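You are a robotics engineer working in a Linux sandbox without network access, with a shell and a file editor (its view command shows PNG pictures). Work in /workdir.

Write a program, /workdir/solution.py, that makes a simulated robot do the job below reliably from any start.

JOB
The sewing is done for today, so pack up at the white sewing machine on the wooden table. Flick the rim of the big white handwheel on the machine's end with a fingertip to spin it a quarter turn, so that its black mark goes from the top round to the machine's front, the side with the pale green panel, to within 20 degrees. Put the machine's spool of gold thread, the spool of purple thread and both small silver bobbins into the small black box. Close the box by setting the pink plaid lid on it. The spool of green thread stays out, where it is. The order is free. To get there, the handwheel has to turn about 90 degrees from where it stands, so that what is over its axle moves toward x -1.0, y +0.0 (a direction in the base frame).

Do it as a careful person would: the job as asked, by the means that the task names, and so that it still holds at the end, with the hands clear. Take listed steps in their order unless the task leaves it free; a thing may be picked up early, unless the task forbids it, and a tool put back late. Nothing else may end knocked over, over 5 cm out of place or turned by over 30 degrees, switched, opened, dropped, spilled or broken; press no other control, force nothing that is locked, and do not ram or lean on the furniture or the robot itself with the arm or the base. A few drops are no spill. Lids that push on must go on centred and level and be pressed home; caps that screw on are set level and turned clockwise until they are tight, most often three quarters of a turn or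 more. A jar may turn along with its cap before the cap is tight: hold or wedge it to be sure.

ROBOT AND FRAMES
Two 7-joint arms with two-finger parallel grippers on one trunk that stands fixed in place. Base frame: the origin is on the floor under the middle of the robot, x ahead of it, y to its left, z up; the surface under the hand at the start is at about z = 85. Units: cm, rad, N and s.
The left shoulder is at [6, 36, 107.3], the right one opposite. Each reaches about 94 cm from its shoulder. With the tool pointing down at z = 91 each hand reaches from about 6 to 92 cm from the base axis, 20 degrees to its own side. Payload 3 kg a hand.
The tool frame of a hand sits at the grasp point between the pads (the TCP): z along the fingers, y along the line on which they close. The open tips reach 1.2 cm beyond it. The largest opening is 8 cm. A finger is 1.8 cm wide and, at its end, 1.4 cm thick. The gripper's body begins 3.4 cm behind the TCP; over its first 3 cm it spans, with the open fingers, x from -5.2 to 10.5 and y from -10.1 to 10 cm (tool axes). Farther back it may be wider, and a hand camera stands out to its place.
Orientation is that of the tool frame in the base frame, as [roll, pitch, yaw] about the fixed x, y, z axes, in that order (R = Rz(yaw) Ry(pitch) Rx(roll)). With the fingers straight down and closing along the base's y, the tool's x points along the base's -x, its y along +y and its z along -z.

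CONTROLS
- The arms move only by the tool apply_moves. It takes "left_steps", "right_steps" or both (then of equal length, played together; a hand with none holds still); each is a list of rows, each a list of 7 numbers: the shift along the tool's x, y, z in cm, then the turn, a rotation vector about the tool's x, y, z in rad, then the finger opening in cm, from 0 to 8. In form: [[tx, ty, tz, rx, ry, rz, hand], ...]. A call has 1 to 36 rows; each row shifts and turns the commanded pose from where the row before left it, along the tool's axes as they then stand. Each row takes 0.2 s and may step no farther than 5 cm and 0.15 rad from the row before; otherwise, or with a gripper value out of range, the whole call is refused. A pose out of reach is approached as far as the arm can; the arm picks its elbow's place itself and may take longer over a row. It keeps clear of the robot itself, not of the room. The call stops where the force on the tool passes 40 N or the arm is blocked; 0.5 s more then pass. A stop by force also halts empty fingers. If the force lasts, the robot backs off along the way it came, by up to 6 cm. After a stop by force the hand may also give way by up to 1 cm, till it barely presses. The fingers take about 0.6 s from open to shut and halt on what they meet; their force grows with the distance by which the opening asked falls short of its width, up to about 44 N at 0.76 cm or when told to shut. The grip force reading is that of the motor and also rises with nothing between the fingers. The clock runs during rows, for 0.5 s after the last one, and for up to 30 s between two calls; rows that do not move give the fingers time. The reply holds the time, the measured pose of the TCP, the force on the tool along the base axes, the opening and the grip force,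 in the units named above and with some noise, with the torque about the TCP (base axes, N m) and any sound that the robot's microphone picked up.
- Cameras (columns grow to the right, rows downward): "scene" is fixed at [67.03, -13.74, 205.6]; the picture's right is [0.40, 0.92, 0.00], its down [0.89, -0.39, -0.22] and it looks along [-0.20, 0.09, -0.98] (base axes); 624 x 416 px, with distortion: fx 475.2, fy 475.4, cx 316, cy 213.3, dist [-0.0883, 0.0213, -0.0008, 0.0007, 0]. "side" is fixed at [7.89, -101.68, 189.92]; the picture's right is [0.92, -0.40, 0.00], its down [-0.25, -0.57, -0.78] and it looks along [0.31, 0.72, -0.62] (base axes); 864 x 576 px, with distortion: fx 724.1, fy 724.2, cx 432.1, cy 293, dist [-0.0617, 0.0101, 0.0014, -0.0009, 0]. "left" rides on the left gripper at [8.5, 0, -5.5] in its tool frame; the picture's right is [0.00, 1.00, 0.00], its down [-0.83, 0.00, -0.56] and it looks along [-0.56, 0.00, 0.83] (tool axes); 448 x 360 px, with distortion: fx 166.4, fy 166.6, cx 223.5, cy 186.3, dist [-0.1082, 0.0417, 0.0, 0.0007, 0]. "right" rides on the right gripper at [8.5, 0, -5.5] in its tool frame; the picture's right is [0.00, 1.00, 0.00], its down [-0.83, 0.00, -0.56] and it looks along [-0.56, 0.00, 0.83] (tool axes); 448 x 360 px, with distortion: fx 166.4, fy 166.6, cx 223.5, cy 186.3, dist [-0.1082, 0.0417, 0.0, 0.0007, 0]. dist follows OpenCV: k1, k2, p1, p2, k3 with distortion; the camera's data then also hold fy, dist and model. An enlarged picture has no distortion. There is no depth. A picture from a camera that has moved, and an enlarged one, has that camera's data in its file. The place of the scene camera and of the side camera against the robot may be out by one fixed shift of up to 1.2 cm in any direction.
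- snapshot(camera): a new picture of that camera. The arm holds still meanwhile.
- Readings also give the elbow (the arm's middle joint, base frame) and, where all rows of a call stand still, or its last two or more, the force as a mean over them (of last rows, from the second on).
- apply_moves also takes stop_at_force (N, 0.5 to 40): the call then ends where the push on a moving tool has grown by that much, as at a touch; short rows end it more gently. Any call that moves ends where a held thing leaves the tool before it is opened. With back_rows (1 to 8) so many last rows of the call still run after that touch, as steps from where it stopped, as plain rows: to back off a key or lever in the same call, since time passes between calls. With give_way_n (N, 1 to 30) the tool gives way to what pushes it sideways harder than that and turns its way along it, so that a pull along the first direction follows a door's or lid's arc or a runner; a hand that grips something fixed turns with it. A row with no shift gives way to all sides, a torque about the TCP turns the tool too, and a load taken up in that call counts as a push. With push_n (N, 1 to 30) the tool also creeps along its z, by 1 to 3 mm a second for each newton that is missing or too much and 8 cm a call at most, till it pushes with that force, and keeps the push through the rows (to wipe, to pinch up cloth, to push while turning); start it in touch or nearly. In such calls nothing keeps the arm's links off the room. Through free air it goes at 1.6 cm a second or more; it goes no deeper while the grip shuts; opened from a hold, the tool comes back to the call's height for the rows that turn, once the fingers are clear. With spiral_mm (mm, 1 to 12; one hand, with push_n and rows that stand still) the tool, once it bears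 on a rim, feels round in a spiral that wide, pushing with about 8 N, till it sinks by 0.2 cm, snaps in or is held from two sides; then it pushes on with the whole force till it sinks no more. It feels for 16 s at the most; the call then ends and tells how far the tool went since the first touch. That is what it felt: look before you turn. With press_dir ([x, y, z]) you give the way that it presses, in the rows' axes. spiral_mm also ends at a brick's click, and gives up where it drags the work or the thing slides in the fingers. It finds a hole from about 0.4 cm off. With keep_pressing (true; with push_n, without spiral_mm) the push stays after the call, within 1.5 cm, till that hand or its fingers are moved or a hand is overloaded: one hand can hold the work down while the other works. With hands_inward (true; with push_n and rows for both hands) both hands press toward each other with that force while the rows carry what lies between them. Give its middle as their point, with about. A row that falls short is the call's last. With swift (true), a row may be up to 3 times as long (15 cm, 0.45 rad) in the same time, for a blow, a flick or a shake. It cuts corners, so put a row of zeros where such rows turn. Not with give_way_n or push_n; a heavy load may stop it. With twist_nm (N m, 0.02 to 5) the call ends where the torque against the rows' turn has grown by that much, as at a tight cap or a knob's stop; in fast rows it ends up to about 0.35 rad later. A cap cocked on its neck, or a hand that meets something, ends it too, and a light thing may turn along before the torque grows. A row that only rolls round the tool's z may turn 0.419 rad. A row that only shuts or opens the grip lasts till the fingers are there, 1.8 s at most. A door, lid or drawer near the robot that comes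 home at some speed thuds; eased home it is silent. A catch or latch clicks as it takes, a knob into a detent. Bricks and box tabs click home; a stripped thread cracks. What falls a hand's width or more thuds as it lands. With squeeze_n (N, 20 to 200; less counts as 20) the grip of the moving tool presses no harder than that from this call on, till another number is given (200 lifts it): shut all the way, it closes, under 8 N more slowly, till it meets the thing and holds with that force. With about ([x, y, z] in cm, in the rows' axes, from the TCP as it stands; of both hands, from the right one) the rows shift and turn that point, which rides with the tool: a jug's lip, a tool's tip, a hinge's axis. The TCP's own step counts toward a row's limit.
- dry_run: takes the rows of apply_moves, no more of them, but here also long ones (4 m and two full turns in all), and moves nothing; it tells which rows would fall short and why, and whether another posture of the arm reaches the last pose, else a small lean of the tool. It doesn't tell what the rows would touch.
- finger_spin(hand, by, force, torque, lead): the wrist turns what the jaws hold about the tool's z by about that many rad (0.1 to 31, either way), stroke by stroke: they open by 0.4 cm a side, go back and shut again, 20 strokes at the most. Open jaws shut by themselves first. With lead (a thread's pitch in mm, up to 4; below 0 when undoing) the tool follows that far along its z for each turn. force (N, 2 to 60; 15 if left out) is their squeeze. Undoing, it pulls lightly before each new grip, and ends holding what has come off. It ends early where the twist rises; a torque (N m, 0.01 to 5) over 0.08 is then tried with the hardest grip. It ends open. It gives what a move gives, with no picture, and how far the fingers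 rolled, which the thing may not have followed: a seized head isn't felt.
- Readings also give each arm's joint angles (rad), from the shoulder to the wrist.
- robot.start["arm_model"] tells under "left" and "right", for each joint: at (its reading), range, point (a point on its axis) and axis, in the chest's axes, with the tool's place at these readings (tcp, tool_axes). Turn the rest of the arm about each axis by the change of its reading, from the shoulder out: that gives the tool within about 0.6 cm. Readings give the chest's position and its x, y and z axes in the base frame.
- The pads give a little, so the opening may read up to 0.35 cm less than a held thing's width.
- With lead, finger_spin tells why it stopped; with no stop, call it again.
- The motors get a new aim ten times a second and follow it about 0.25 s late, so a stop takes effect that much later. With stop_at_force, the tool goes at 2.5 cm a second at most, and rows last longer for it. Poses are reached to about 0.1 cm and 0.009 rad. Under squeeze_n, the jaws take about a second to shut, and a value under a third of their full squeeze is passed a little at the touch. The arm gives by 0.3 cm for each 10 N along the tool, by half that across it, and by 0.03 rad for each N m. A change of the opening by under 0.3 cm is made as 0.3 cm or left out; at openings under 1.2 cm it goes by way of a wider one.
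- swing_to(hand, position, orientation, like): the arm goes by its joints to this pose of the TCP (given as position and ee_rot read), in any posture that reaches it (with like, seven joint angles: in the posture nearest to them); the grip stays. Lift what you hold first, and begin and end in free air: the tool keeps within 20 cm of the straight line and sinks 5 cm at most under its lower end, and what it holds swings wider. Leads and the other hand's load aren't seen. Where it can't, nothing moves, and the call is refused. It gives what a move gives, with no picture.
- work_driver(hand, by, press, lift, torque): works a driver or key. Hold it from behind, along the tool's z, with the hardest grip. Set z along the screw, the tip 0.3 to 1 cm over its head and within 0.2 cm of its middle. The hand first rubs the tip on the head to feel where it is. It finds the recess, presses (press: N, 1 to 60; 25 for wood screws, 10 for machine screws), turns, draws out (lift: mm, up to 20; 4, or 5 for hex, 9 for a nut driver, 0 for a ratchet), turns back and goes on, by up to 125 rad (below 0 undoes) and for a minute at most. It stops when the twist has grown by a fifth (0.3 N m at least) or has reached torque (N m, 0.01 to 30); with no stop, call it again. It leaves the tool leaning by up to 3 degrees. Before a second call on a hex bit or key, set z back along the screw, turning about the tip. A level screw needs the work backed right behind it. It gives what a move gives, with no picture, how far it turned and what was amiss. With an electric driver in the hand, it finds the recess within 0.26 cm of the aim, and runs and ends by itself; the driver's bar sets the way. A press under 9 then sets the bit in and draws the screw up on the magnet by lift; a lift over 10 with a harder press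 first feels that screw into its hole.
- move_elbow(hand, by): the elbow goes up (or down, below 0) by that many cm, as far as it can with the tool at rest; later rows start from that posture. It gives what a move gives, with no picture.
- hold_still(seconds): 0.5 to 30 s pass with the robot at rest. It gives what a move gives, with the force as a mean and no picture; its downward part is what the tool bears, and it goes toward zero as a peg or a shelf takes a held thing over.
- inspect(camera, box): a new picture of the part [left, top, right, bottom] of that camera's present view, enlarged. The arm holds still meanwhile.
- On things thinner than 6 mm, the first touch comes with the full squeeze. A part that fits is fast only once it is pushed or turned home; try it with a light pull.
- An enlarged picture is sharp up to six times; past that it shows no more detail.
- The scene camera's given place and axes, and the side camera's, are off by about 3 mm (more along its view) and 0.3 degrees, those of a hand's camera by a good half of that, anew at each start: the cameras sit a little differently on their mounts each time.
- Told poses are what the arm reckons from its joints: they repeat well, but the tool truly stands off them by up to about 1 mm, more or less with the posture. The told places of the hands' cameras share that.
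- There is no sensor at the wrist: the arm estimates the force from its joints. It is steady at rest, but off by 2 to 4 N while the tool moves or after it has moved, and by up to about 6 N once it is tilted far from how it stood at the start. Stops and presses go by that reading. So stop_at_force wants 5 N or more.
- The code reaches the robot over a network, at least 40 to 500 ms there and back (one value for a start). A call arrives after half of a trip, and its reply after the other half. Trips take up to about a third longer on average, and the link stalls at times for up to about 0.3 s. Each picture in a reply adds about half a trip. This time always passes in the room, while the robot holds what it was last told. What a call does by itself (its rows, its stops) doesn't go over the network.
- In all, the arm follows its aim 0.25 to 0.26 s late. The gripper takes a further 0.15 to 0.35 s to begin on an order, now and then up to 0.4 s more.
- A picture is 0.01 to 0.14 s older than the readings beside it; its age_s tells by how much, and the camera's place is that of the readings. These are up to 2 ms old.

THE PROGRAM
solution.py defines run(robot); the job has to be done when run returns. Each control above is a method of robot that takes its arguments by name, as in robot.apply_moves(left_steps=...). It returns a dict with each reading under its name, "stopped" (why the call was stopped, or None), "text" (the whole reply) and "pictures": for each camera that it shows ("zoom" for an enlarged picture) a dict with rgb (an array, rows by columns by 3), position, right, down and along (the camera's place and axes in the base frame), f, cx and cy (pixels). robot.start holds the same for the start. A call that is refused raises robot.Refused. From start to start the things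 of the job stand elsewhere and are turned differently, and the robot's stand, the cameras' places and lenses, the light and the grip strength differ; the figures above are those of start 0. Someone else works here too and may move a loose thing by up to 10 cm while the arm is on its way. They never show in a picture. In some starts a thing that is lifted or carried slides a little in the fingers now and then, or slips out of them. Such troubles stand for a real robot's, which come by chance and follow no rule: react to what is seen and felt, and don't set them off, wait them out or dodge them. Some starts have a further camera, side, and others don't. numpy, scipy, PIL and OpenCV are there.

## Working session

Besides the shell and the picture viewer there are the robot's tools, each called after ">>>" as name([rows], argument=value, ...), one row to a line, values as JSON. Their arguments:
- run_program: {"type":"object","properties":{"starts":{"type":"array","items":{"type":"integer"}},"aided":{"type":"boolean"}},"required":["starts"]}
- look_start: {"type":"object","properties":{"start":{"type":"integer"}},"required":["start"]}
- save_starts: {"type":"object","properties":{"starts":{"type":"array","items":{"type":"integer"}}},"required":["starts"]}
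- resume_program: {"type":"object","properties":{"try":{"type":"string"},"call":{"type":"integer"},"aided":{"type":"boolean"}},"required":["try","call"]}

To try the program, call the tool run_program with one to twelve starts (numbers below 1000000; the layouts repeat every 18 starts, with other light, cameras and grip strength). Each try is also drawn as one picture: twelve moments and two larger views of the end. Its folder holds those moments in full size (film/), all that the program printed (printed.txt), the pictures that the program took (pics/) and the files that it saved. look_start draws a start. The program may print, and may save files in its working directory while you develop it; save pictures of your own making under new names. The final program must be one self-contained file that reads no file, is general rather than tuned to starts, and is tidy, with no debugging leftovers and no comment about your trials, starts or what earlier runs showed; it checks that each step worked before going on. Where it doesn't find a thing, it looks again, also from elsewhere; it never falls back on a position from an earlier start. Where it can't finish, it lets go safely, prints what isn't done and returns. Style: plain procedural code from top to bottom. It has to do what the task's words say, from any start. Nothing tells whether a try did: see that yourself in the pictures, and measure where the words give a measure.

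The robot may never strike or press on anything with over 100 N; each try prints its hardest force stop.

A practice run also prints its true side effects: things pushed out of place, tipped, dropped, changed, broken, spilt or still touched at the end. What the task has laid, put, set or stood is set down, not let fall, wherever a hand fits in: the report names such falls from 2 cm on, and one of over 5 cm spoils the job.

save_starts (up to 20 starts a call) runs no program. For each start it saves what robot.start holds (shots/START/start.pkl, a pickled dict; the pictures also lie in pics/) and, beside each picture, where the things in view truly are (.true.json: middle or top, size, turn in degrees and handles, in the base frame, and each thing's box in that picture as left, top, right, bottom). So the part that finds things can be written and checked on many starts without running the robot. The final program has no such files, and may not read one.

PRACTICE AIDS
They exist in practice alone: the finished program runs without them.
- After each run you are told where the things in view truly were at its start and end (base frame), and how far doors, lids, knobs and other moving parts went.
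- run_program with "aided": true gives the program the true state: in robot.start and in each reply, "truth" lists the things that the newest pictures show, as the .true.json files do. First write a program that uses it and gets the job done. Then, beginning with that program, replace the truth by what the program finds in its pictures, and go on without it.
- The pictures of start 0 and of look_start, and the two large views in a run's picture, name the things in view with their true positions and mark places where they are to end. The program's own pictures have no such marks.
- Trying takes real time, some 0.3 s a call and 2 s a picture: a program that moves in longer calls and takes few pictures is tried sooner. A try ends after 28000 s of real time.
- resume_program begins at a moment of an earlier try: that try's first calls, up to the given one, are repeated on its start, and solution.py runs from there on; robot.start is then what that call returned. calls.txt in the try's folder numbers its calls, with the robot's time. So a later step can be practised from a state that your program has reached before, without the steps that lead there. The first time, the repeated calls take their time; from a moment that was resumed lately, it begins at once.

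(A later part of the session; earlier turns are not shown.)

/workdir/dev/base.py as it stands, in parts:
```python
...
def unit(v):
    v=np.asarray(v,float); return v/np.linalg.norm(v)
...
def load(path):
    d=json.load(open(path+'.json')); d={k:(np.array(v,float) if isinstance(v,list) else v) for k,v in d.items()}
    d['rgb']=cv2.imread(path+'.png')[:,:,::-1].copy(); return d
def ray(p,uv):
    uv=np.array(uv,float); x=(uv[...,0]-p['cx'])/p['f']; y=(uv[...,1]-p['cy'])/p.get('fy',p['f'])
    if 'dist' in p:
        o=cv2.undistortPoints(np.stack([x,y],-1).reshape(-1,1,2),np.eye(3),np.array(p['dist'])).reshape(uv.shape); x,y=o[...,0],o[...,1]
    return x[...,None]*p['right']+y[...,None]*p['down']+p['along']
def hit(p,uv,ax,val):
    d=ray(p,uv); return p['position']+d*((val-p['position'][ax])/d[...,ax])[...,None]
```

```bash
cd /workdir; grep -v '^right\|^chest' runs/009_start0/printed.txt | head -24
```

```text
[  0. -16. -40.] 12 err [0.01 0.03 0.05] [ 0.002 -0.     0.   ] 3.4 [-0.3, 0.6, 0.6]
time: 3.4
left_position: [37.71, 0.26, 102.21]
left_ee_rot: [3.14, 0.0, 3.141]
left_ft_force: [-0.3, 0.6, 0.6]
left_torque: [0.02, 0.13, 0.19]
left_grip_width: 8.0
left_finger_force: 0.1
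left_joint angles: [0.365, -0.166, 0.471, 2.374, 0.093, 0.92, 0.775]
left_elbow: [6.61, 31.81, 139.71]
left joints allow a turn about the tool's z of: [4.363, -1.92]
[0. 0. 0.] 1 err [0.02 0.05 0.05] [0. 0. 0.] 4.4 [-0.8, 1.4, 0.9]
[0. 0. 0.] 1 err [0.02 0.05 0.05] [0. 0. 0.] 5.5 [-0.7, 1.3, 0.8]
[0. 0. 0.] 1 err [0.02 0.05 0.05] [0. 0. 0.] 6.5 [-0.7, 1.4, 0.9]
[0. 0. 0.] 1 err [0.02 0.05 0.05] [0. 0. 0.] 7.5 [-0.8, 1.4, 0.9]
[0. 0. 0.] 5 err [0.02 0.05 0.05] [0. 0. 0.] 9.4 [-0.8, 1.3, 0.9]
[0. 0. 0.] 5 err [0.02 0.05 0.05] [0. 0. 0.] 11.3 [-0.7, 1.4, 0.9]
hold [0.02 0.05 0.05]
hold [0.02 0.05 0.05]
hold [0.02 0.05 0.05]
[ 0.  0. -3.] 2 err [0.05 0.04 0.04] [0. 0. 0.] 18.1 [0.0, -1.3, -0.2]
[0. 0. 3.] 2 err [ 0.   -0.    0.08] [-0.    -0.002 -0.   ] 19.3 [0.7, 1.4, 0.5]
[ 0.  0. -3.] 2 err [ 0.04 -0.01  0.05] [0. 0. 0.] 20.6 [-0.6, 1.0, 0.9]
[0. 0. 3.] 2 err [ 0.07 -0.01  0.04] [-0.    -0.002 -0.   ] 21.8 [0.8, 0.7, 1.8]
```

```bash
cd /workdir; cat > dev/t4.py <<'E'
exec(open('dev/base.py').read())
np.set_printoptions(precision=2,suppress=True)
d='runs/002_start0/pics/'
def tri(ps,uvs):
    A=np.zeros((3,3));b=np.zeros(3)
    for p,uv in zip(ps,uvs):
        r=unit(ray(p,uv)); M=np.eye(3)-np.outer(r,r); A+=M;b+=M@p['position']
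    return np.linalg.solve(A,b)
k=1944/1820/0.75
a=load(d+'009_zoom'); b=load(d+'010_zoom')
A=lambda x,y:(x*k-2*864,y*k-2*576); B=lambda x,y:(x*k,y*k-3*576)
top=tri([a,b],[A(1527,981),B(216,1377)]); off=top-[81.5,10,118.7]; print(top,off)
W=np.array([79,1.9,109])
for n,u,v in [('pin top',A(1529,963),B(222,1379)),('post foot',A(1456,1016),B(288,1326)),('post top',A(1453,940),B(328,1318)),('winder top',A(1439,1110),B(72,1281))]:
    print(n,tri([a,b],[u,v])-off-W)
s=load(d+'000_side'); c=load(d+'000_scene')
print('handle far',tri([s,c],[(494,131),(565,296)])-off-W)
p=load('runs/003_start0/pics/006_zoom'); print('dial',[hit(p,uv,1,11.7)-W for uv in[(122,13),(163,13),(117,40),(170,40)]])
print('front', [hit(p,uv,1,4.5)-W for uv in[(5,47),(215,46)]])
E
python3 dev/t4.py
```

```text
[ 81.96   9.62 118.31] [ 0.46 -0.38 -0.39]
pin top [ 2.51  8.08 10.53]
post foot [ 2.53 13.11  5.51]
post top [ 2.39 13.75  8.83]
winder top [-2.98  5.15  6.51]
handle far [ 2.64 29.63  8.24]
dial [array([-11.92,   9.8 ,  -3.16]), array([-11.9 ,   9.8 ,   0.07]), array([-10.22,   9.8 ,  -3.67]), array([-10.2 ,   9.8 ,   0.64])]
front [array([ -9.57,   2.6 , -10.31]), array([-9.56,  2.6 ,  3.43])]
```

```bash
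cd /workdir; cat > dev/p1_motion.py <<'E'
"""Pack up at the sewing machine: flick the handwheel, box the spools and bobbins, put the lid on.

Lengths are in cm and angles in rad. A pose of a hand is [x, y, z, yaw, lean_x, lean_y]: the fingers
point down, turned by yaw (0: the camera is on the robot's side), and the fingertips then lean
along the lean vector. Everything is found with the two hand cameras.
"""
import cv2
import numpy as np
from scipy import ndimage, optimize
from scipy.spatial.transform import Rotation

HANDS = ("left", "right")
UP = np.array([0.0, 0.0, 1.0])
TABLE = 85.0
TIP = 1.2                       # the fingertips' reach beyond the TCP
HOVER = 99.0                    # TCP height for looking and for travel over the table

SIZE = {"box": np.array([8.8, 6.0, 5.2]), "lid": np.array([9.6, 6.8, 2.4]),
        "spool": np.array([2.6, 2.6, 4.2]), "bobbin": np.array([2.0, 2.0, 1.2])}
SPOOLS = ("gold", "purple", "green")
RIM = TABLE + SIZE["box"][2]
BOX_FLOOR = TABLE + 0.4
BOX_INSIDE = np.array([4.1, 2.7])
SEATED_LID = RIM + 0.6 - SIZE["lid"][2]

# The machine's front faces -x. Its parts are given from the middle of the handwheel.
WHEEL_RADIUS, WHEEL_HALF_WIDTH, WHEEL_HEIGHT = 3.5, 0.9, 24.0
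SPOOL_PIN = np.array([2.5, 8.1, 5.5])
MACHINE_PARTS = [([-9.7, 1.0, -24], [7.6, 40.2, 5.5]), ([-12.0, 7.3, -4.5], [-9.7, 12.3, 1.0]),
                 ([-11.3, 26.0, -11], [-9.7, 38.0, 3.0]), ([1.8, 12.5, 5.5], [3.2, 31.0, 9.4]),
                 ([-3.4, 4.7, 5.5], [-2.6, 5.5, 6.6]), ([-3.5, -0.9, -3.5], [3.5, 1.0, 3.5])]

# A finger's half width and thickness at distances from its tip.
FINGER_FROM_TIP = [0.0, 1.0, 1.8, 2.5, 3.3, 4.6]
FINGER_THICKNESS = [1.36, 1.36, 1.42, 1.85, 2.43, 2.43]
FINGER_HALF_WIDTH = [0.92, 0.92, 0.92, 0.95, 1.03, 1.03]

job = {}


# ---------------------------------------------------------------- geometry

def turn(vector):
    return Rotation.from_rotvec(np.array(vector, float)).as_matrix()


def wrap(angle, period=2 * np.pi):
    return (angle + period / 2) % period - period / 2


def heading(angle):
    return np.array([np.cos(angle), np.sin(angle)])


def make_pose(position, yaw=0.0, lean=(0.0, 0.0)):
    return np.array([*position, yaw, *lean], float)


def shifted(pose, shift):
    return pose + np.r_[shift, 0, 0, 0]


def at_height(pose, z):
    return shifted(pose, UP * (z - pose[2]))


def lean_axes(lean):
    return turn([lean[1], -lean[0], 0])


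def tool_axes(pose):
    return lean_axes(pose[4:]) @ turn(UP * pose[3]) @ np.diag([-1.0, 1.0, -1.0])


def size_of(kind):
    return SIZE["spool" if kind in SPOOLS else kind]


def grid(*values):
    return np.stack(np.meshgrid(*values, indexing="ij"), -1).reshape(-1, len(values))


# ---------------------------------------------------------------- moving the hands

def measured(hand):
    """The hand's pose by its last reading, with the yaw counted on from the one aimed at."""
    axes = Rotation.from_euler("xyz", job["reply"][hand + "_ee_rot"]).as_matrix()
    along = axes[:, 2]
    lean = heading(np.arctan2(along[1], along[0])) * np.arctan2(np.hypot(*along[:2]), -along[2])
    level = lean_axes(lean).T @ axes
    near = job["aim"][hand][3]
    yaw = near + wrap(np.arctan2(-level[1, 0], -level[0, 0]) - near)
    return make_pose(job["reply"][hand + "_position"], yaw, lean)


def steps_between(start, goal, step, step_angle=0.13):
    angle = abs(goal[3] - start[3]) + np.linalg.norm(goal[4:] - start[4:])
    count = max(1, int(np.ceil(max(np.linalg.norm(goal[:3] - start[:3]) / step, angle / step_angle))))
    return list(np.linspace(start, goal, count + 1)[1:])


def move(hand, *goals, step=4.0, **options):
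    """Take the hand in straight lines through the poses. True if it got there without a stop."""
    poses = [job["aim"][hand]]
    for goal in goals:
        poses += steps_between(poses[-1], goal, step)
    rows = []
    for before, after in zip(poses, poses[1:]):
        axes = tool_axes(before)
        twist = Rotation.from_matrix(axes.T @ tool_axes(after)).as_rotvec()
        rows.append([*(axes.T @ (after - before)[:3]).tolist(), *twist.tolist(), job["opening"][hand]])
    for first in range(0, len(rows), 36):
        job["reply"] = job["robot"].apply_moves(**{hand + "_steps": rows[first:first + 36]}, **options)
        job["aim"][hand] = poses[min(first + 36, len(rows))]
        miss = measured(hand) - job["aim"][hand]
        if job["reply"]["stopped"] or np.linalg.norm(miss[:3]) > 0.6 or np.linalg.norm(miss[3:]) > 0.05:
            job["aim"][hand] = measured(hand)
            return False
        job["aim"][hand] = job["aim"][hand] + 0.3 * miss
    return True


def feel_toward(hand, goal, force=7.0):
    """Move slowly and stop at a touch. True if nothing was touched."""
    return move(hand, goal, step=0.5, stop_at_force=force)


def rise(hand, z=HOVER):
    return move(hand, at_height(job["aim"][hand], max(z, job["aim"][hand][2])))


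def set_fingers(hand, opening, squeeze=20):
    """Drive the fingers to an opening and return the width that they reach."""
    job["opening"][hand] = float(opening)
    rows = [[0, 0, 0, 0, 0, 0, float(opening)]]
    job["reply"] = job["robot"].apply_moves(**{hand + "_steps": rows}, squeeze_n=squeeze)
    return grip_width(hand)


def grip_width(hand):
    return job["reply"][hand + "_grip_width"]


# ---------------------------------------------------------------- reach and clearance

def arm_frames(hand, joints):
    """The TCP, the tool's axes, and a point on and the direction of each joint's axis."""
    model = job["arm_model"][hand]
    rotation, shift, points, axes = np.eye(3), job["chest"].copy(), [], []
    for point, axis, angle in zip(model["point"], model["axis"], np.subtract(joints, model["at"])):
        points.append(rotation @ point + shift)
        axes.append(rotation @ axis)
        joint = turn(axes[-1] * angle)
        rotation, shift = joint @ rotation, joint @ (shift - points[-1]) + points[-1]
    return (rotation @ model["tcp"] + shift, rotation @ np.transpose(model["tool_axes"]),
            np.array(points), np.array(axes))


def solve_arm(hand, pose, joints):
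    """Joint angles near the given ones that reach the pose, or None."""
    low, high = np.transpose(job["arm_model"][hand]["range"])
    low, high = low + [0.1, 0.1, 0.1, 0.65, 0.1, 0.1, 0.1], high - 0.1
    joints, goal_axes = np.array(joints, float), tool_axes(pose)
    for _ in range(40):
        tcp, axes, points, directions = arm_frames(hand, joints)
        error = np.r_[(pose[:3] - tcp) / 30, Rotation.from_matrix(goal_axes @ axes.T).as_rotvec()]
        if np.linalg.norm(error) < 0.004:
            return joints if low[6] + 0.05 < joints[6] < high[6] - 0.05 else None
        jacobian = np.vstack([np.cross(directions, tcp - points).T / 30, directions.T])
        weighted = np.array([1, 1, 1, 1, 1, 1, 6.0])[:, None] * jacobian.T
        change = weighted @ np.linalg.solve(jacobian @ weighted + 0.002 * np.eye(6), error)
        joints = np.clip(joints + change * min(1, 0.4 / np.abs(change).max()), low, high)
    return None


def hand_points(opening):
    """Points on the fingers, the gripper's body and the camera, in the tool frame."""
    fingers = [[x * half, side * (opening / 2 + out * thick), TIP - depth]
               for depth, thick, half in zip(FINGER_FROM_TIP, FINGER_THICKNESS, FINGER_HALF_WIDTH)
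               for x in (-1, 0, 1) for side in (-1, 1) for out in (0, 1)]
    return np.vstack([fingers, grid(np.linspace(-2.6, 2.6, 4), np.linspace(-10.2, 10.2, 15), [-3.4]),
                      grid([-3.3, 3.3], np.linspace(-10.3, 10.3, 11), [-6, -9.5]),
                      grid([-5.3, -4], [-2.5, 0, 2.5], [-3.4, -6, -9]),
                      grid([6, 8.3, 10.6], [-2.2, 0, 2.2], [-3.4, -8]),
                      grid([-4.6, 0, 4.6], [-4.6, 0, 4.6], [-12, -16, -20]) * [0.85, 0.85, 1]])


def distance_to_block(points, middle, yaw, half):
    outside = np.abs((points - middle) @ turn(UP * yaw)) - half
    return np.linalg.norm(np.maximum(outside, 0), axis=1) + np.minimum(outside.max(axis=1), 0)


def distance_to_machine(points):
    return np.min([distance_to_block(points, job["wheel"] + np.add(low, high) / 2, 0, np.subtract(high, low) / 2)
                   for low, high in MACHINE_PARTS], axis=0)


def distance_to_things(points, skip=None):
    distance = np.full(len(points), 99.0)
    for thing in job["things"]:
        if thing is not skip:
            half = size_of(thing["kind"]) / 2
            if thing.get("lying"):
                half = half[::-1]
            distance = np.minimum(distance, distance_to_block(points, thing["at"] + UP * half[2], thing["yaw"], half))
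    return distance


def hand_clearance(pose, opening, skip=None):
    points = pose[:3] + hand_points(opening) @ tool_axes(pose).T
    return min(distance_to_machine(points).min(), distance_to_things(points, skip).min(),
               points[72:, 2].min() - TABLE)


def arm_clearance(hand, joints):
    _, _, points, _ = arm_frames(hand, joints)
    forearm = np.vstack([np.linspace(points[3], points[4], 6), points[6] + (points[6] - points[4]) * 0])
    housing = points[6] - arm_frames(hand, joints)[1][:, 2] * np.array([[6.0], [12.0], [17.0]])
    balls = np.vstack([forearm[:6], housing])
    radii = np.r_[[7.0] * 6, [5.2] * 3]
    return (np.minimum(distance_to_machine(balls), balls[:, 2] - RIM) - radii).min()


def path_clearance(hand, goals, opening, skip=None):
    """The least clearance of hand and arm on the way through the poses; -99 if out of reach."""
    pose, joints, least = job["aim"][hand], job["reply"][hand + "_joint angles"], 99.0
    for goal in goals:
        for pose in steps_between(pose, goal, 5.0, 0.3):
            joints = solve_arm(hand, pose, joints)
            if joints is None:
                return -99.0
            least = min(least, hand_clearance(pose, opening, skip), arm_clearance(hand, joints) + 0.5)
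    return least


def plan_travel(hand, goal):
    """The poses of a clear way to the goal, or None."""
    start, opening = job["aim"][hand], job["opening"][hand]
    top = max(start[2], goal[2])
    lifted, above = at_height(start, top), at_height(goal, top)
    open_ground = np.array([min(job["wheel"][0] - 29, 48), np.clip((start[1] + goal[1]) / 2, -20, 15), top])
    ways = [[lifted, above],
            [lifted, np.r_[above[:3], start[3:]], above],
            [lifted, np.r_[lifted[:3], goal[3:]], above],
            [lifted, np.r_[open_ground, start[3:]], np.r_[open_ground, goal[3:]], above]]
    needed = min(2.0, hand_clearance(start, opening) - 0.2, hand_clearance(goal, opening) - 0.2)
    best, best_clearance = None, min(0.5, needed)
    for way in ways:
        poses = [start] + way + [goal]
        poses = [after for before, after in zip(poses, poses[1:]) if np.abs(after - before).max() > 0.02] or [goal]
        clearance = path_clearance(hand, poses, opening)
        if clearance >= needed:
            return poses
        if clearance > best_clearance:
            best, best_clearance = poses, clearance
    return best


def park_pose(hand):
    return make_pose([38, 36 if hand == "left" else -42, 126])


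def travel(hand, goal):
    """Go to a pose by a clear way, with the other hand out of the way. True if it got there."""
    other = HANDS[hand == "left"]
    if np.linalg.norm(job["aim"][other][:3] - park_pose(other)[:3]) > 1:
        park(other)
    way = plan_travel(hand, goal)
    return way is not None and move(hand, *way)


def park(hand):
    way = plan_travel(hand, park_pose(hand))
    return move(hand, *(way or [at_height(job["aim"][hand], 126), park_pose(hand)]))


def yaws_for(hand, yaw, period):
    """The yaws equal to this one by the period that lie in the wrist's range, nearest first."""
    low, high = (-4.4, 1.8) if hand == "left" else (-1.8, 4.4)
    yaws = [yaw + count * period for count in range(-40, 41) if low < yaw + count * period < high]
    return sorted(yaws, key=lambda option: abs(option - job["aim"][hand][3]))


def choose_way(hand, options, opening, skip=None, wanted=1.5):
    """Of several runs of poses, the first with the wanted clearance, or else the clearest that is safe."""
    graded = [(min(wanted, *[hand_clearance(pose, opening, skip) for pose in poses]), -rank, poses)
              for rank, poses in enumerate(options)]
    for clearance, _, poses in sorted(graded, key=lambda entry: (round(entry[0] * 4), entry[1]), reverse=True):
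        if clearance < 0.1:
            break
        joints = np.array(job["reply"][hand + "_joint angles"])
        for pose in steps_between(job["aim"][hand], poses[0], 12.0, 0.6) + poses[1:]:
            joints = solve_arm(hand, pose, joints)
            if joints is None or (any(pose is own for own in poses) and arm_clearance(hand, joints) < 0.5):
                break
        else:
            if arm_clearance(hand, solve_arm(hand, poses[0], joints) if len(poses) > 1 else joints) > 0.5:
                return poses
    return None
E
cat > dev/p3_first.py <<'E'

# ---------------------------------------------------------------- dev job
import pickle
LOG=[]
def truth(): return job['robot_truth']
def look(hand, point, half, tag=''):
    """An enlarged picture of the hand's camera that spans this far round a point."""
    pose, lens = measured(hand), job["lens"][hand]
    axes = tool_axes(pose)
    cam = dict(lens, position=pose[:3] + axes @ lens["mount"], **{n: axes @ lens["in_tool"][n] for n in ("right", "down", "along")})
    if half is None:
        r=job['robot'].snapshot(camera=hand); pic=r['pictures'][hand]
    else:
        d=np.array(point)-cam['position']; z=d@cam['along']; x,y=d@cam['right']/z,d@cam['down']/z
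        k=1+lens['dist'][0]*(x*x+y*y)+lens['dist'][1]*(x*x+y*y)**2
        u,v=lens['cx']+lens['f']*x*k,lens['cy']+lens['f']*y*k
        H,W=lens['shape']; hh=np.clip(lens['f']*half/z,H/12,H/2-1); hw=hh*W/H
        u=np.clip(u,hw,W-hw);v=np.clip(v,hh,H-hh)
        r=job['robot'].inspect(camera=hand,box=[int(u-hw),int(v-hh),int(u+hw),int(v+hh)]); pic=r['pictures']['zoom']
    r2=job['robot'].dry_run(left_steps=[[0,0,0,0,0,0,8]]) if False else None
    LOG.append(dict(tag=tag,hand=hand,pic=pic,pose=pose,width=grip_width(hand),truth=r.get('truth'),point=point))
    job['seen']=r.get('truth')
    return pic
def world():
    T=job['robot'].inspect(camera='scene',box=[0,0,623,415]).get('truth') if False else None
    things={}
    for c in ('scene','side'):
        try: T=job['robot'].snapshot(camera=c)['truth']
        except Exception as e: continue
        for t in T: things[(t['name'],tuple(t['centre']))]=t
    return list(things.values())
NAMES={'black pin box':'box','plaid box lid':'lid','bobbin':'bobbin','gold topstitching thread':'gold','thread spool':'purple'}
def absorb(T):
    for t in T or []:
        if t['name'] in NAMES:
            k=NAMES[t['name']]
            if k=='purple' and job['things'] and abs(t['centre'][0]-job['wheel'][0]+34)<0.3 and abs(t['centre'][1]-job['wheel'][1]+31.9)<0.3: k='green'
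            at=np.array([*t['centre'][:2],t['foot_top_z'][0]]); c=[o for o in job['things'] if o['kind']==k]
            if c and job.get('known') or (c and k!='bobbin') or (c and min(np.linalg.norm(o['at']-at) for o in c)<0.5):
                o=min(c,key=lambda o:np.linalg.norm(o['at']-at))
                if k=='purple' and np.linalg.norm(o['at']-at)>0.5 and not o.get('busy'): print('   purple?',at,o['at'])
                if np.linalg.norm(o['at']-at)>0.5 and not o.get('busy'): print('   MOVED',k,o['at'],at,t['tilt'],'time',job['reply']['time'],'hand',measured('left')[:3].round(),measured('right')[:3].round())
                o.update(at=at,yaw=np.radians(t['yaw']),tilt=t['tilt'])
            else: job['things'].append(dict(kind=k,at=at,yaw=np.radians(t['yaw']),tilt=t['tilt']))
def sync(): absorb(job['reply'].get('truth'))
def the(kind): return [t for t in job['things'] if t['kind']==kind][0]
def inhand(hand,th,tag):
    sync(); p=measured(hand); print('  ',tag,th['kind'],'rel',(tool_axes(p).T@(th['at']+UP*size_of(th['kind'])[2]-p[:3])).round(2),'tilt',th['tilt'],'w',grip_width(hand),'z',p[2].round(1),'t',job['reply']['time'],job['reply']['stopped'] or '', [v for k,v in job['reply'].items() if 'sound' in k or 'heard' in k])
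    return grip_width(hand)>1 and np.linalg.norm(th['at']-p[:3])<6
def see(hand,point,half,tag):
    p=look(hand,point,half,tag); absorb(job['seen']); return p
def pick(hand,th):
    kind=th['kind']; size=size_of(kind); op={'lid':8,'bobbin':3.4}.get(kind,4.0)
    for k in range(3):
        z={'lid':TABLE+2.3,'bobbin':TABLE+1.4}.get(kind,TABLE+4.1)
        at=th['at'].copy()
        ys=yaws_for(hand,th['yaw'],np.pi) if kind=='lid' else yaws_for(hand,0,np.pi/12)
        opts=[]
        for lean in ([0] if kind=='lid' else [0,0.15,0.25]):
            for y in ys:
                g=make_pose([*at[:2],z+lean*0.9],y,[lean,0]); a=tool_axes(g)[:,2]
                opts.append([shifted(g,a*(HOVER-g[2])/a[2]),shifted(g,-a*5),g])
        way=choose_way(hand,opts,op,th)
        if way is None: print('no way',kind); return False
        job['opening'][hand]=op
        if not travel(hand,way[0]): print('travel failed',job['reply']['stopped']); return False
        see(hand,None,None,'hover wide '+kind); see(hand,th['at']+UP*size[2]/2,size[0]*0.5+2.5,'hover '+kind)
        if np.linalg.norm(th['at']-at)<0.3: break
    move(hand,way[1]); sync(); feel_toward(hand,way[2]); sync()
    th['busy']=True
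    set_fingers(hand,6.6 if kind=='lid' else 0); inhand(hand,th,'gripped yaw %.1f lean %.2f'%(way[2][3],way[2][4]))
    move(hand,way[1]); inhand(hand,th,'lift'); move(hand,way[0]); return inhand(hand,th,'up')
def box_view(hand,tag,twist=np.pi/2,first=None):
    box=the('box'); opts=[]
    for y in yaws_for(hand,box['yaw']+twist,np.pi):
        g=make_pose([*box['at'][:2],104],y); opts.append([shifted(g,-tool_axes(g)[:,0]*(8 if twist else 5)),at_height(g,95),at_height(g,90.3)])
    job['things'],keep=[t for t in job['things'] if not t.get('busy')],job['things']
    way=choose_way(hand,opts,3,box); ok=way is not None and travel(hand,way[0]); job['things']=keep
    if not ok: print('box view failed',way,job['reply']['stopped']); raise RuntimeError
    see(hand,box['at']+UP*4,7,'box '+tag); return way[0][3]
def stow(hand,th,spots):
    box=the('box'); yaw=box_view(hand,'holding '+th['kind'])
    if not inhand(hand,th,'at box view'): return False
    see(hand,measured(hand)[:3],3,'held '+th['kind'])
    yaw+=wrap(box['yaw']+np.pi/2-yaw,np.pi); Rb=turn(UP*box['yaw'])
    hang=measured(hand)[2]-th['at'][2]
    z=max(BOX_FLOOR+0.15+hang,RIM+0.25-3.4)
    ps=[make_pose(box['at']+Rb@[*s[:2],0]+UP*(z-TABLE),yaw+s[2]) for s in spots]
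    move(hand,at_height(ps[0],99),at_height(ps[0],RIM+0.6+max(hang,TIP)))
    if not inhand(hand,th,'over'): return False
    feel_toward(hand,ps[0]); inhand(hand,th,'down')
    if len(ps)>1: move(hand,ps[1],step=0.5)
    set_fingers(hand,size_of(th['kind'])[0]+0.3); rise(hand,96); box_view(hand,'after '+th['kind']); th['busy']=False; th['in']=True
    contents(); return True
def contents():
    box=the('box'); print('   BOX',box['at'],[(t['kind'],((t['at']-box['at'])@turn(UP*box['yaw'])).round(1).tolist(),t['tilt']) for t in job['things'] if t.get('in')])
def run(robot):
    try: work(robot)
    except RuntimeError: pass
    finally: pickle.dump(dict(log=LOG,lens=job['lens'],wheel=job['wheel'],start={k:v for k,v in robot.start.items() if k!='pictures'}),open('log.pkl','wb'))
def work(robot):
    s=robot.start
    job.update(robot=robot,reply=s,arm_model=s['arm_model'],chest=np.array(s['chest position']),things=[],aim={h:np.zeros(6) for h in HANDS},opening={h:8.0 for h in HANDS},lens={})
    for h in HANDS:
        job['aim'][h]=p=measured(h); c=s['pictures'][h]; A=tool_axes(p)
        job['lens'][h]=dict({k:c[k] for k in('f','fy','cx','cy','dist')},shape=c['rgb'].shape[:2],mount=A.T@(c['position']-p[:3]),in_tool={n:A.T@c[n] for n in('right','down','along')})
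    job['wheel']=W=np.array([t for t in s['truth'] if t['name']=='handwheel'][0]['centre'])
    absorb(s['truth']); job['known']=True
    job['things'].append(dict(kind='green',at=np.array([W[0]-34,W[1]-31.9,85]),yaw=0,tilt=0))
    move('right',park_pose('right')); move('left',make_pose([42,12,138],0,[0.45,0])); see('left',None,None,'machine wide'); see('left',W+SPOOL_PIN+[-3,2,0],24,'machine')
    move('left',make_pose([38,18,138])); move('right',make_pose([38,-18,138]))
    for h in HANDS:
        see(h,None,None,'survey wide')
        for x in (-39,-19):
            for y in ((8,32) if h=='left' else (-42,-14)): see(h,np.array([W[0]+x,W[1]+y,85]),16,'survey')
    box=the('box')
    for h in ('right','left'):
        y0=box_view(h,'calib')
        for y in (0,1.5,3.0) if h=='right' else (0,-1.5,-3):
            if travel(h,make_pose([*box['at'][:2],101],y)): see(h,box['at']+UP*3,7.5,'calib')
        if h=='right':
            job['opening'][h]=8.0
            print('wheel view',travel(h,make_pose(W+[-2,-12,4.7],0,[0,np.pi/2])))
            see(h,None,None,'wheel wide'); see(h,W,6,'wheel')
            C=make_pose(W+[-4.5,-0.9,4.68],0,[0,np.pi/2]); a,b=shifted(C,[1.2,0,4.5]),shifted(C,[1.2,0,-4.5])
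            move(h,shifted(a,[0,-4,0]),a); move(h,C,b,step=4.7); print('FLICK',[t['now'] for t in job['reply']['truth'] if t['name']=='handwheel'],job['reply']['stopped'],job['reply']['right_joint angles'])
            move(h,shifted(b,[0,-5,0]),make_pose(W+[-2,-12,4.7],0,[0,np.pi/2])); see(h,W,6,'wheel')
    h='left'
    for i,th in enumerate([t for t in job['things'] if t['kind']=='bobbin']):
        for k in range(3):
            if pick(h,th) and stow(h,th,[(0.2,1.2*(1-2*i),0)]): break
            th['busy']=False; see(h,None,None,'lost'); absorb(world()); print('LOST',th)
    set_fingers(h,0); Rb=turn(UP*box['yaw'])
    y=yaws_for(h,box['yaw'],np.pi)[0]; a=make_pose(box['at']+Rb@[-2.2,0,2.05],y); b=make_pose(box['at']+Rb@[1.08,0,2.05],y)
    for t in job['things']: t['busy']=t.get('in')
    travel(h,at_height(a,96)); move(h,at_height(a,92)); feel_toward(h,a); feel_toward(h,b); move(h,shifted(b,Rb@[-0.3,0,0]),at_height(shifted(b,Rb@[-0.3,0,0]),96)); box_view(h,'swept'); contents()
    th=the('gold'); job['opening'][h]=4.0; opts=[]
    for lean in (0,0.35,0.55,0.7,0.8):
        for y in (-np.pi,):
            for az in (0,-0.2):
                g=make_pose(th['at']+UP*(4.1-lean*0.9),y+az,heading(az)*lean); opts.append([shifted(g,[-2,0,9]),shifted(g,UP*6),g])
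    way=choose_way(h,opts,4.0,th,1.0); print('gold',way and way[2].round(2))
    if way and travel(h,way[0]):
        see(h,None,None,'gold wide'); see(h,th['at']+UP*2,4.5,'gold')
        move(h,shifted(way[2],UP*3.5)); feel_toward(h,way[2]); th['busy']=True; set_fingers(h,0); inhand(h,th,'gripped'); print(job['reply']['left_joint angles'],job['reply']['left_ft_force'])
        move(h,way[1],step=1.5); inhand(h,th,'off pin'); see(h,measured(h)[:3],3,'held gold lean')
        opts=[]; job['things'].remove(th)
        for x,y in sorted(grid(np.arange(-40,-22,3),np.arange(-25,30,4))+W[:2],key=lambda p:np.hypot(p[0]-W[0]+30,p[1]-0)):
            g=way[2].copy(); g[:3]=[x,y,way[2][2]-114.5+TABLE+0.1]
            if distance_to_things(np.array([[x,y,85.5]]))[0]>6: opts.append([shifted(g,UP*9),g])
        w2=choose_way(h,opts,4.0); print('set',w2 and w2[1].round(2))
        ok=w2 and travel(h,w2[0]); job['things'].append(th); inhand(h,th,'carried')
        if ok:
            move(h,shifted(w2[1],UP*2)); feel_toward(h,w2[1]); inhand(h,th,'set'); print(job['reply']['left_joint angles']); set_fingers(h,4); move(h,w2[0]); sync(); th['busy']=False
            if pick(h,th): stow(h,th,[(-0.2,0.3,0),(0.55,1.3,0)])
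    h='right'; th=the('purple')
    if pick(h,th): stow(h,th,[(-1.0,-1.1,-0.15)])
    h='left'; th=the('lid')
    if pick(h,th):
        yaw=box_view(h,'holding lid',0); inhand(h,th,'view'); see(h,measured(h)[:3],7,'held lid')
        yaw+=wrap(box['yaw']-yaw,np.pi); Rb=turn(UP*yaw)
        rel=tool_axes(measured(h)).T@(th['at']-measured(h)[:3])
        err=np.random.default_rng(int(abs(s['left_position'][0])*100)).uniform(-1,1,3)*[0.25,0.25,0.02]; print('ERR',err.round(2))
        def lidpose(du,dv,z,k):
            lean=(Rb@[-0.07*k,-0.10*k,0])[:2]; g=make_pose([0,0,0],yaw+err[2],lean)
            g[:3]=box['at']*[1,1,0]+Rb@[du+err[0],dv+err[1],z]-tool_axes(g)@rel; return g
        move(h,at_height(lidpose(.45,.45,RIM+2,1),99),lidpose(.45,.45,RIM+1.2,1)); inhand(h,th,'over')
        feel_toward(h,lidpose(.45,.45,RIM+0.1,1)); inhand(h,th,'hook')
        move(h,lidpose(-.3,-.3,RIM+0.1,1),step=0.3); inhand(h,th,'pull'); print(th['at']-box['at'],box)
        move(h,lidpose(-.3,-.3,RIM-0.6,0),step=0.25); inhand(h,th,'level')
        feel_toward(h,lidpose(-.3,-.3,SEATED_LID,0)); inhand(h,th,'seat'); set_fingers(h,8); rise(h,100); see(h,box['at']+UP*4,7.5,'closed'); box_view(h,'closed'); print('LID',th['at']-box['at'],th['tilt'])
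    park(h)
E
cat dev/p1_motion.py dev/p3_first.py > solution.py; python3 -c "import solution"
```

```text
(no output)
```

>>> run_program(starts=[2], aided=true)

```text
start 2: the program ran to its end; ended at 159 s after 115 calls; force stops 0; side effects: pin box lid is still touched; picture: runs/010_start2/film.png
truly, at the start (base frame, cm): handwheel middle [79.0, 1.9, 109.0], turned to -0.0 degrees (shut 0.0, open 360.0); bobbin middle [65.1, 6.5, 85.6], turned -62.0 degrees; black pin box middle [32.8, -3.1, 87.6], turned 178.0 degrees; bobbin middle [37.7, 24.6, 85.6], turned -3.0 degrees; gold topstitching thread middle [81.5, 10.0, 116.6], turned -90.0 degrees; thread spool middle [31.1, -16.7, 87.1], turned 19.0 degrees; plaid box lid middle [38.5, 7.5, 86.2], turned -81.0 degrees; stitch dial middle [68.5, 11.7, 107.2], turned to -40.0 degrees (shut -40.0, open 40.0)
truly, at the end (base frame, cm): handwheel middle [79.0, 1.9, 109.0], turned to 69.6 degrees (shut 0.0, open 360.0); bobbin middle [65.1, 6.5, 85.6], turned -62.0 degrees; black pin box middle [32.7, -3.1, 87.6], turned 179.0 degrees; bobbin middle [29.7, -1.9, 86.0], turned 73.0 degrees; gold topstitching thread middle [32.2, -4.5, 87.5], turned -1.0 degrees; thread spool middle [31.1, -16.7, 87.1], turned 19.0 degrees; plaid box lid middle [38.5, 7.5, 97.9], turned -81.0 degrees; stitch dial middle [68.5, 11.7, 107.2], turned to -40.0 degrees (shut -40.0, open 40.0); denim offcut middle [53.0, 36.0, 85.1], its own corners [[45.6, 41.5, 85.1], [46.4, 29.5, 85.1], [60.4, 30.5, 85.1], [59.6, 42.5, 85.1]], 100% lying open; thread spool middle [45.0, -30.0, 87.1], turned -90.0 degrees; presser foot lever middle [72.0, 29.9, 103.2], turned to 0.0 degrees (shut 0.0, open 45.0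); sewing machine middle [77.9, 22.4, 102.2], turned -90.0 degrees
truly, parts that move: handwheel turns from 0 (shut) to 360 (open) degrees: -0 at the start, -0 to 69.6 on the way, 69.6 at the end; stitch dial turns from -40 (shut) to 40 (open) degrees: -40 at the start, -40 to -40 on the way, -40 at the end; presser foot lever turns from 0 (shut) to 45 (open) degrees: 0 at the start, 0 to 0 on the way, 0 at the end; iron heat dial turns from 0 (shut) to 270 (open) degrees: 0 at the start, 0 to 0 on the way, 0 at the end
wheel view True
FLICK [69.6] None [0.374, 0.716, -0.166, 1.388, 1.792, 1.41, -0.531]
no way bobbin
LOST {'kind': 'bobbin', 'at': array([65.1,  6.5, 85. ]), 'yaw': np.float64(-1.0821041362364843), 'tilt': 0, 'busy': False}
no way bobbin
LOST {'kind': 'bobbin', 'at': array([65.1,  6.5, 85. ]), 'yaw': np.float64(-1.0821041362364843), 'tilt': 0, 'busy': False}
no way bobbin
LOST {'kind': 'bobbin', 'at': array([65.1,  6.5, 85. ]), 'yaw': np.float64(-1.0821041362364843), 'tilt': 0, 'busy': False}
   gripped yaw -2.9 lean 0.00 bobbin rel [0.02 0.05 0.25] tilt 0 w 1.91 z 86.4 t 71.1  []
   lift bobbin rel [0.06 0.03 0.26] tilt 0 w 1.91 z 91.5 t 72.1  []
   up bobbin rel [0.02 0.01 0.26] tilt 0 w 1.91 z 99.0 t 73.1  []
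   at box view bobbin rel [-0.04 -0.05  0.29] tilt 0 w 1.91 z 103.9 t 76.3  []
   over bobbin rel [ 0.02 -0.06  0.29] tilt 0 w 1.91 z 92.3 t 78.2  []
   down bobbin rel [0.03 0.04 0.22] tilt 0 w 1.91 z 87.0 t 81.0  []
   BOX [32.7 -3.1 85. ] [('bobbin', [0.1, -1.2, 0.4], 0)]
   BOX [32.7 -3.1 85. ] [('bobbin', [3.0, -1.1, 0.4], 0)]
gold [ 81.5   10.   118.1   -3.14   0.55   0.  ]
   gripped gold rel [ 0.26 -0.03 -0.54] tilt 0 w 2.57 z 118.1 t 111.3  []
[0.164, 0.534, 0.281, 1.232, -0.424, 0.904, -2.592] [-0.2, 1.2, 0.7]
   off pin gold rel [ 0.28 -0.01 -0.51] tilt 0 w 2.57 z 123.9 t 112.9  []
set [51.    0.9  88.7  -3.14  0.55  0.  ]
   carried gold rel [ 0.31  0.03 -0.52] tilt 0 w 2.57 z 97.7 t 117.2  []
   set gold rel [ 0.27  0.03 -0.46] tilt 1 w 2.57 z 88.7 t 119.6  []
[0.279, 0.314, 0.375, 2.269, -1.335, 0.431, -1.321]
   gripped yaw -3.1 lean 0.00 gold rel [-0.06  0.11 -0.09] tilt 1 w 2.56 z 89.1 t 129.6  []
   lift gold rel [-0.09  0.02 -0.07] tilt 1 w 2.56 z 94.0 t 130.6  []
   up gold rel [-0.06  0.09 -0.08] tilt 1 w 2.56 z 99.0 t 131.6  []
   at box view gold rel [-0.07 -0.05 -0.12] tilt 1 w 2.56 z 104.0 t 135.1  []
   over gold rel [-0.04  0.07 -0.09] tilt 1 w 2.56 z 94.9 t 137.0  []
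   down gold rel [-0.05  0.08 -0.08] tilt 1 w 2.56 z 89.6 t 140.0  []
   BOX [32.7 -3.1 85. ] [('bobbin', [3.0, -1.1, 0.4], 0), ('gold', [0.5, 1.4, 0.4], 0)]
no way purple
   gripped yaw -1.4 lean 0.00 lid rel [ 0.02  0.01 -0.17] tilt 0 w 6.64 z 87.2 t 157.4  []
   lift lid rel [ 0.04 -0.01 -0.17] tilt 0 w 6.61 z 92.2 t 158.4  []
   up lid rel [ 0.02 -0.06 -0.12] tilt 0 w 6.61 z 99.0 t 159.4  []
box view failed None None
```

```bash
cd /workdir; cut -c1-170 runs/010_start2/printed.txt | head -60; ls runs/010_start2
```

```text
wheel view True
FLICK [69.6] None [0.374, 0.716, -0.166, 1.388, 1.792, 1.41, -0.531]
no way bobbin
LOST {'kind': 'bobbin', 'at': array([65.1,  6.5, 85. ]), 'yaw': np.float64(-1.0821041362364843), 'tilt': 0, 'busy': False}
no way bobbin
LOST {'kind': 'bobbin', 'at': array([65.1,  6.5, 85. ]), 'yaw': np.float64(-1.0821041362364843), 'tilt': 0, 'busy': False}
no way bobbin
LOST {'kind': 'bobbin', 'at': array([65.1,  6.5, 85. ]), 'yaw': np.float64(-1.0821041362364843), 'tilt': 0, 'busy': False}
   gripped yaw -2.9 lean 0.00 bobbin rel [0.02 0.05 0.25] tilt 0 w 1.91 z 86.4 t 71.1  []
   lift bobbin rel [0.06 0.03 0.26] tilt 0 w 1.91 z 91.5 t 72.1  []
   up bobbin rel [0.02 0.01 0.26] tilt 0 w 1.91 z 99.0 t 73.1  []
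   at box view bobbin rel [-0.04 -0.05  0.29] tilt 0 w 1.91 z 103.9 t 76.3  []
   over bobbin rel [ 0.02 -0.06  0.29] tilt 0 w 1.91 z 92.3 t 78.2  []
   down bobbin rel [0.03 0.04 0.22] tilt 0 w 1.91 z 87.0 t 81.0  []
   BOX [32.7 -3.1 85. ] [('bobbin', [0.1, -1.2, 0.4], 0)]
   BOX [32.7 -3.1 85. ] [('bobbin', [3.0, -1.1, 0.4], 0)]
gold [ 81.5   10.   118.1   -3.14   0.55   0.  ]
   gripped gold rel [ 0.26 -0.03 -0.54] tilt 0 w 2.57 z 118.1 t 111.3  []
[0.164, 0.534, 0.281, 1.232, -0.424, 0.904, -2.592] [-0.2, 1.2, 0.7]
   off pin gold rel [ 0.28 -0.01 -0.51] tilt 0 w 2.57 z 123.9 t 112.9  []
set [51.    0.9  88.7  -3.14  0.55  0.  ]
   carried gold rel [ 0.31  0.03 -0.52] tilt 0 w 2.57 z 97.7 t 117.2  []
   set gold rel [ 0.27  0.03 -0.46] tilt 1 w 2.57 z 88.7 t 119.6  []
[0.279, 0.314, 0.375, 2.269, -1.335, 0.431, -1.321]
   gripped yaw -3.1 lean 0.00 gold rel [-0.06  0.11 -0.09] tilt 1 w 2.56 z 89.1 t 129.6  []
   lift gold rel [-0.09  0.02 -0.07] tilt 1 w 2.56 z 94.0 t 130.6  []
   up gold rel [-0.06  0.09 -0.08] tilt 1 w 2.56 z 99.0 t 131.6  []
   at box view gold rel [-0.07 -0.05 -0.12] tilt 1 w 2.56 z 104.0 t 135.1  []
   over gold rel [-0.04  0.07 -0.09] tilt 1 w 2.56 z 94.9 t 137.0  []
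   down gold rel [-0.05  0.08 -0.08] tilt 1 w 2.56 z 89.6 t 140.0  []
   BOX [32.7 -3.1 85. ] [('bobbin', [3.0, -1.1, 0.4], 0), ('gold', [0.5, 1.4, 0.4], 0)]
no way purple
   gripped yaw -1.4 lean 0.00 lid rel [ 0.02  0.01 -0.17] tilt 0 w 6.64 z 87.2 t 157.4  []
   lift lid rel [ 0.04 -0.01 -0.17] tilt 0 w 6.61 z 92.2 t 158.4  []
   up lid rel [ 0.02 -0.06 -0.12] tilt 0 w 6.61 z 99.0 t 159.4  []
box view failed None None
calls.txt
film
film.png
log.pkl
pics
printed.txt
solution.py
```

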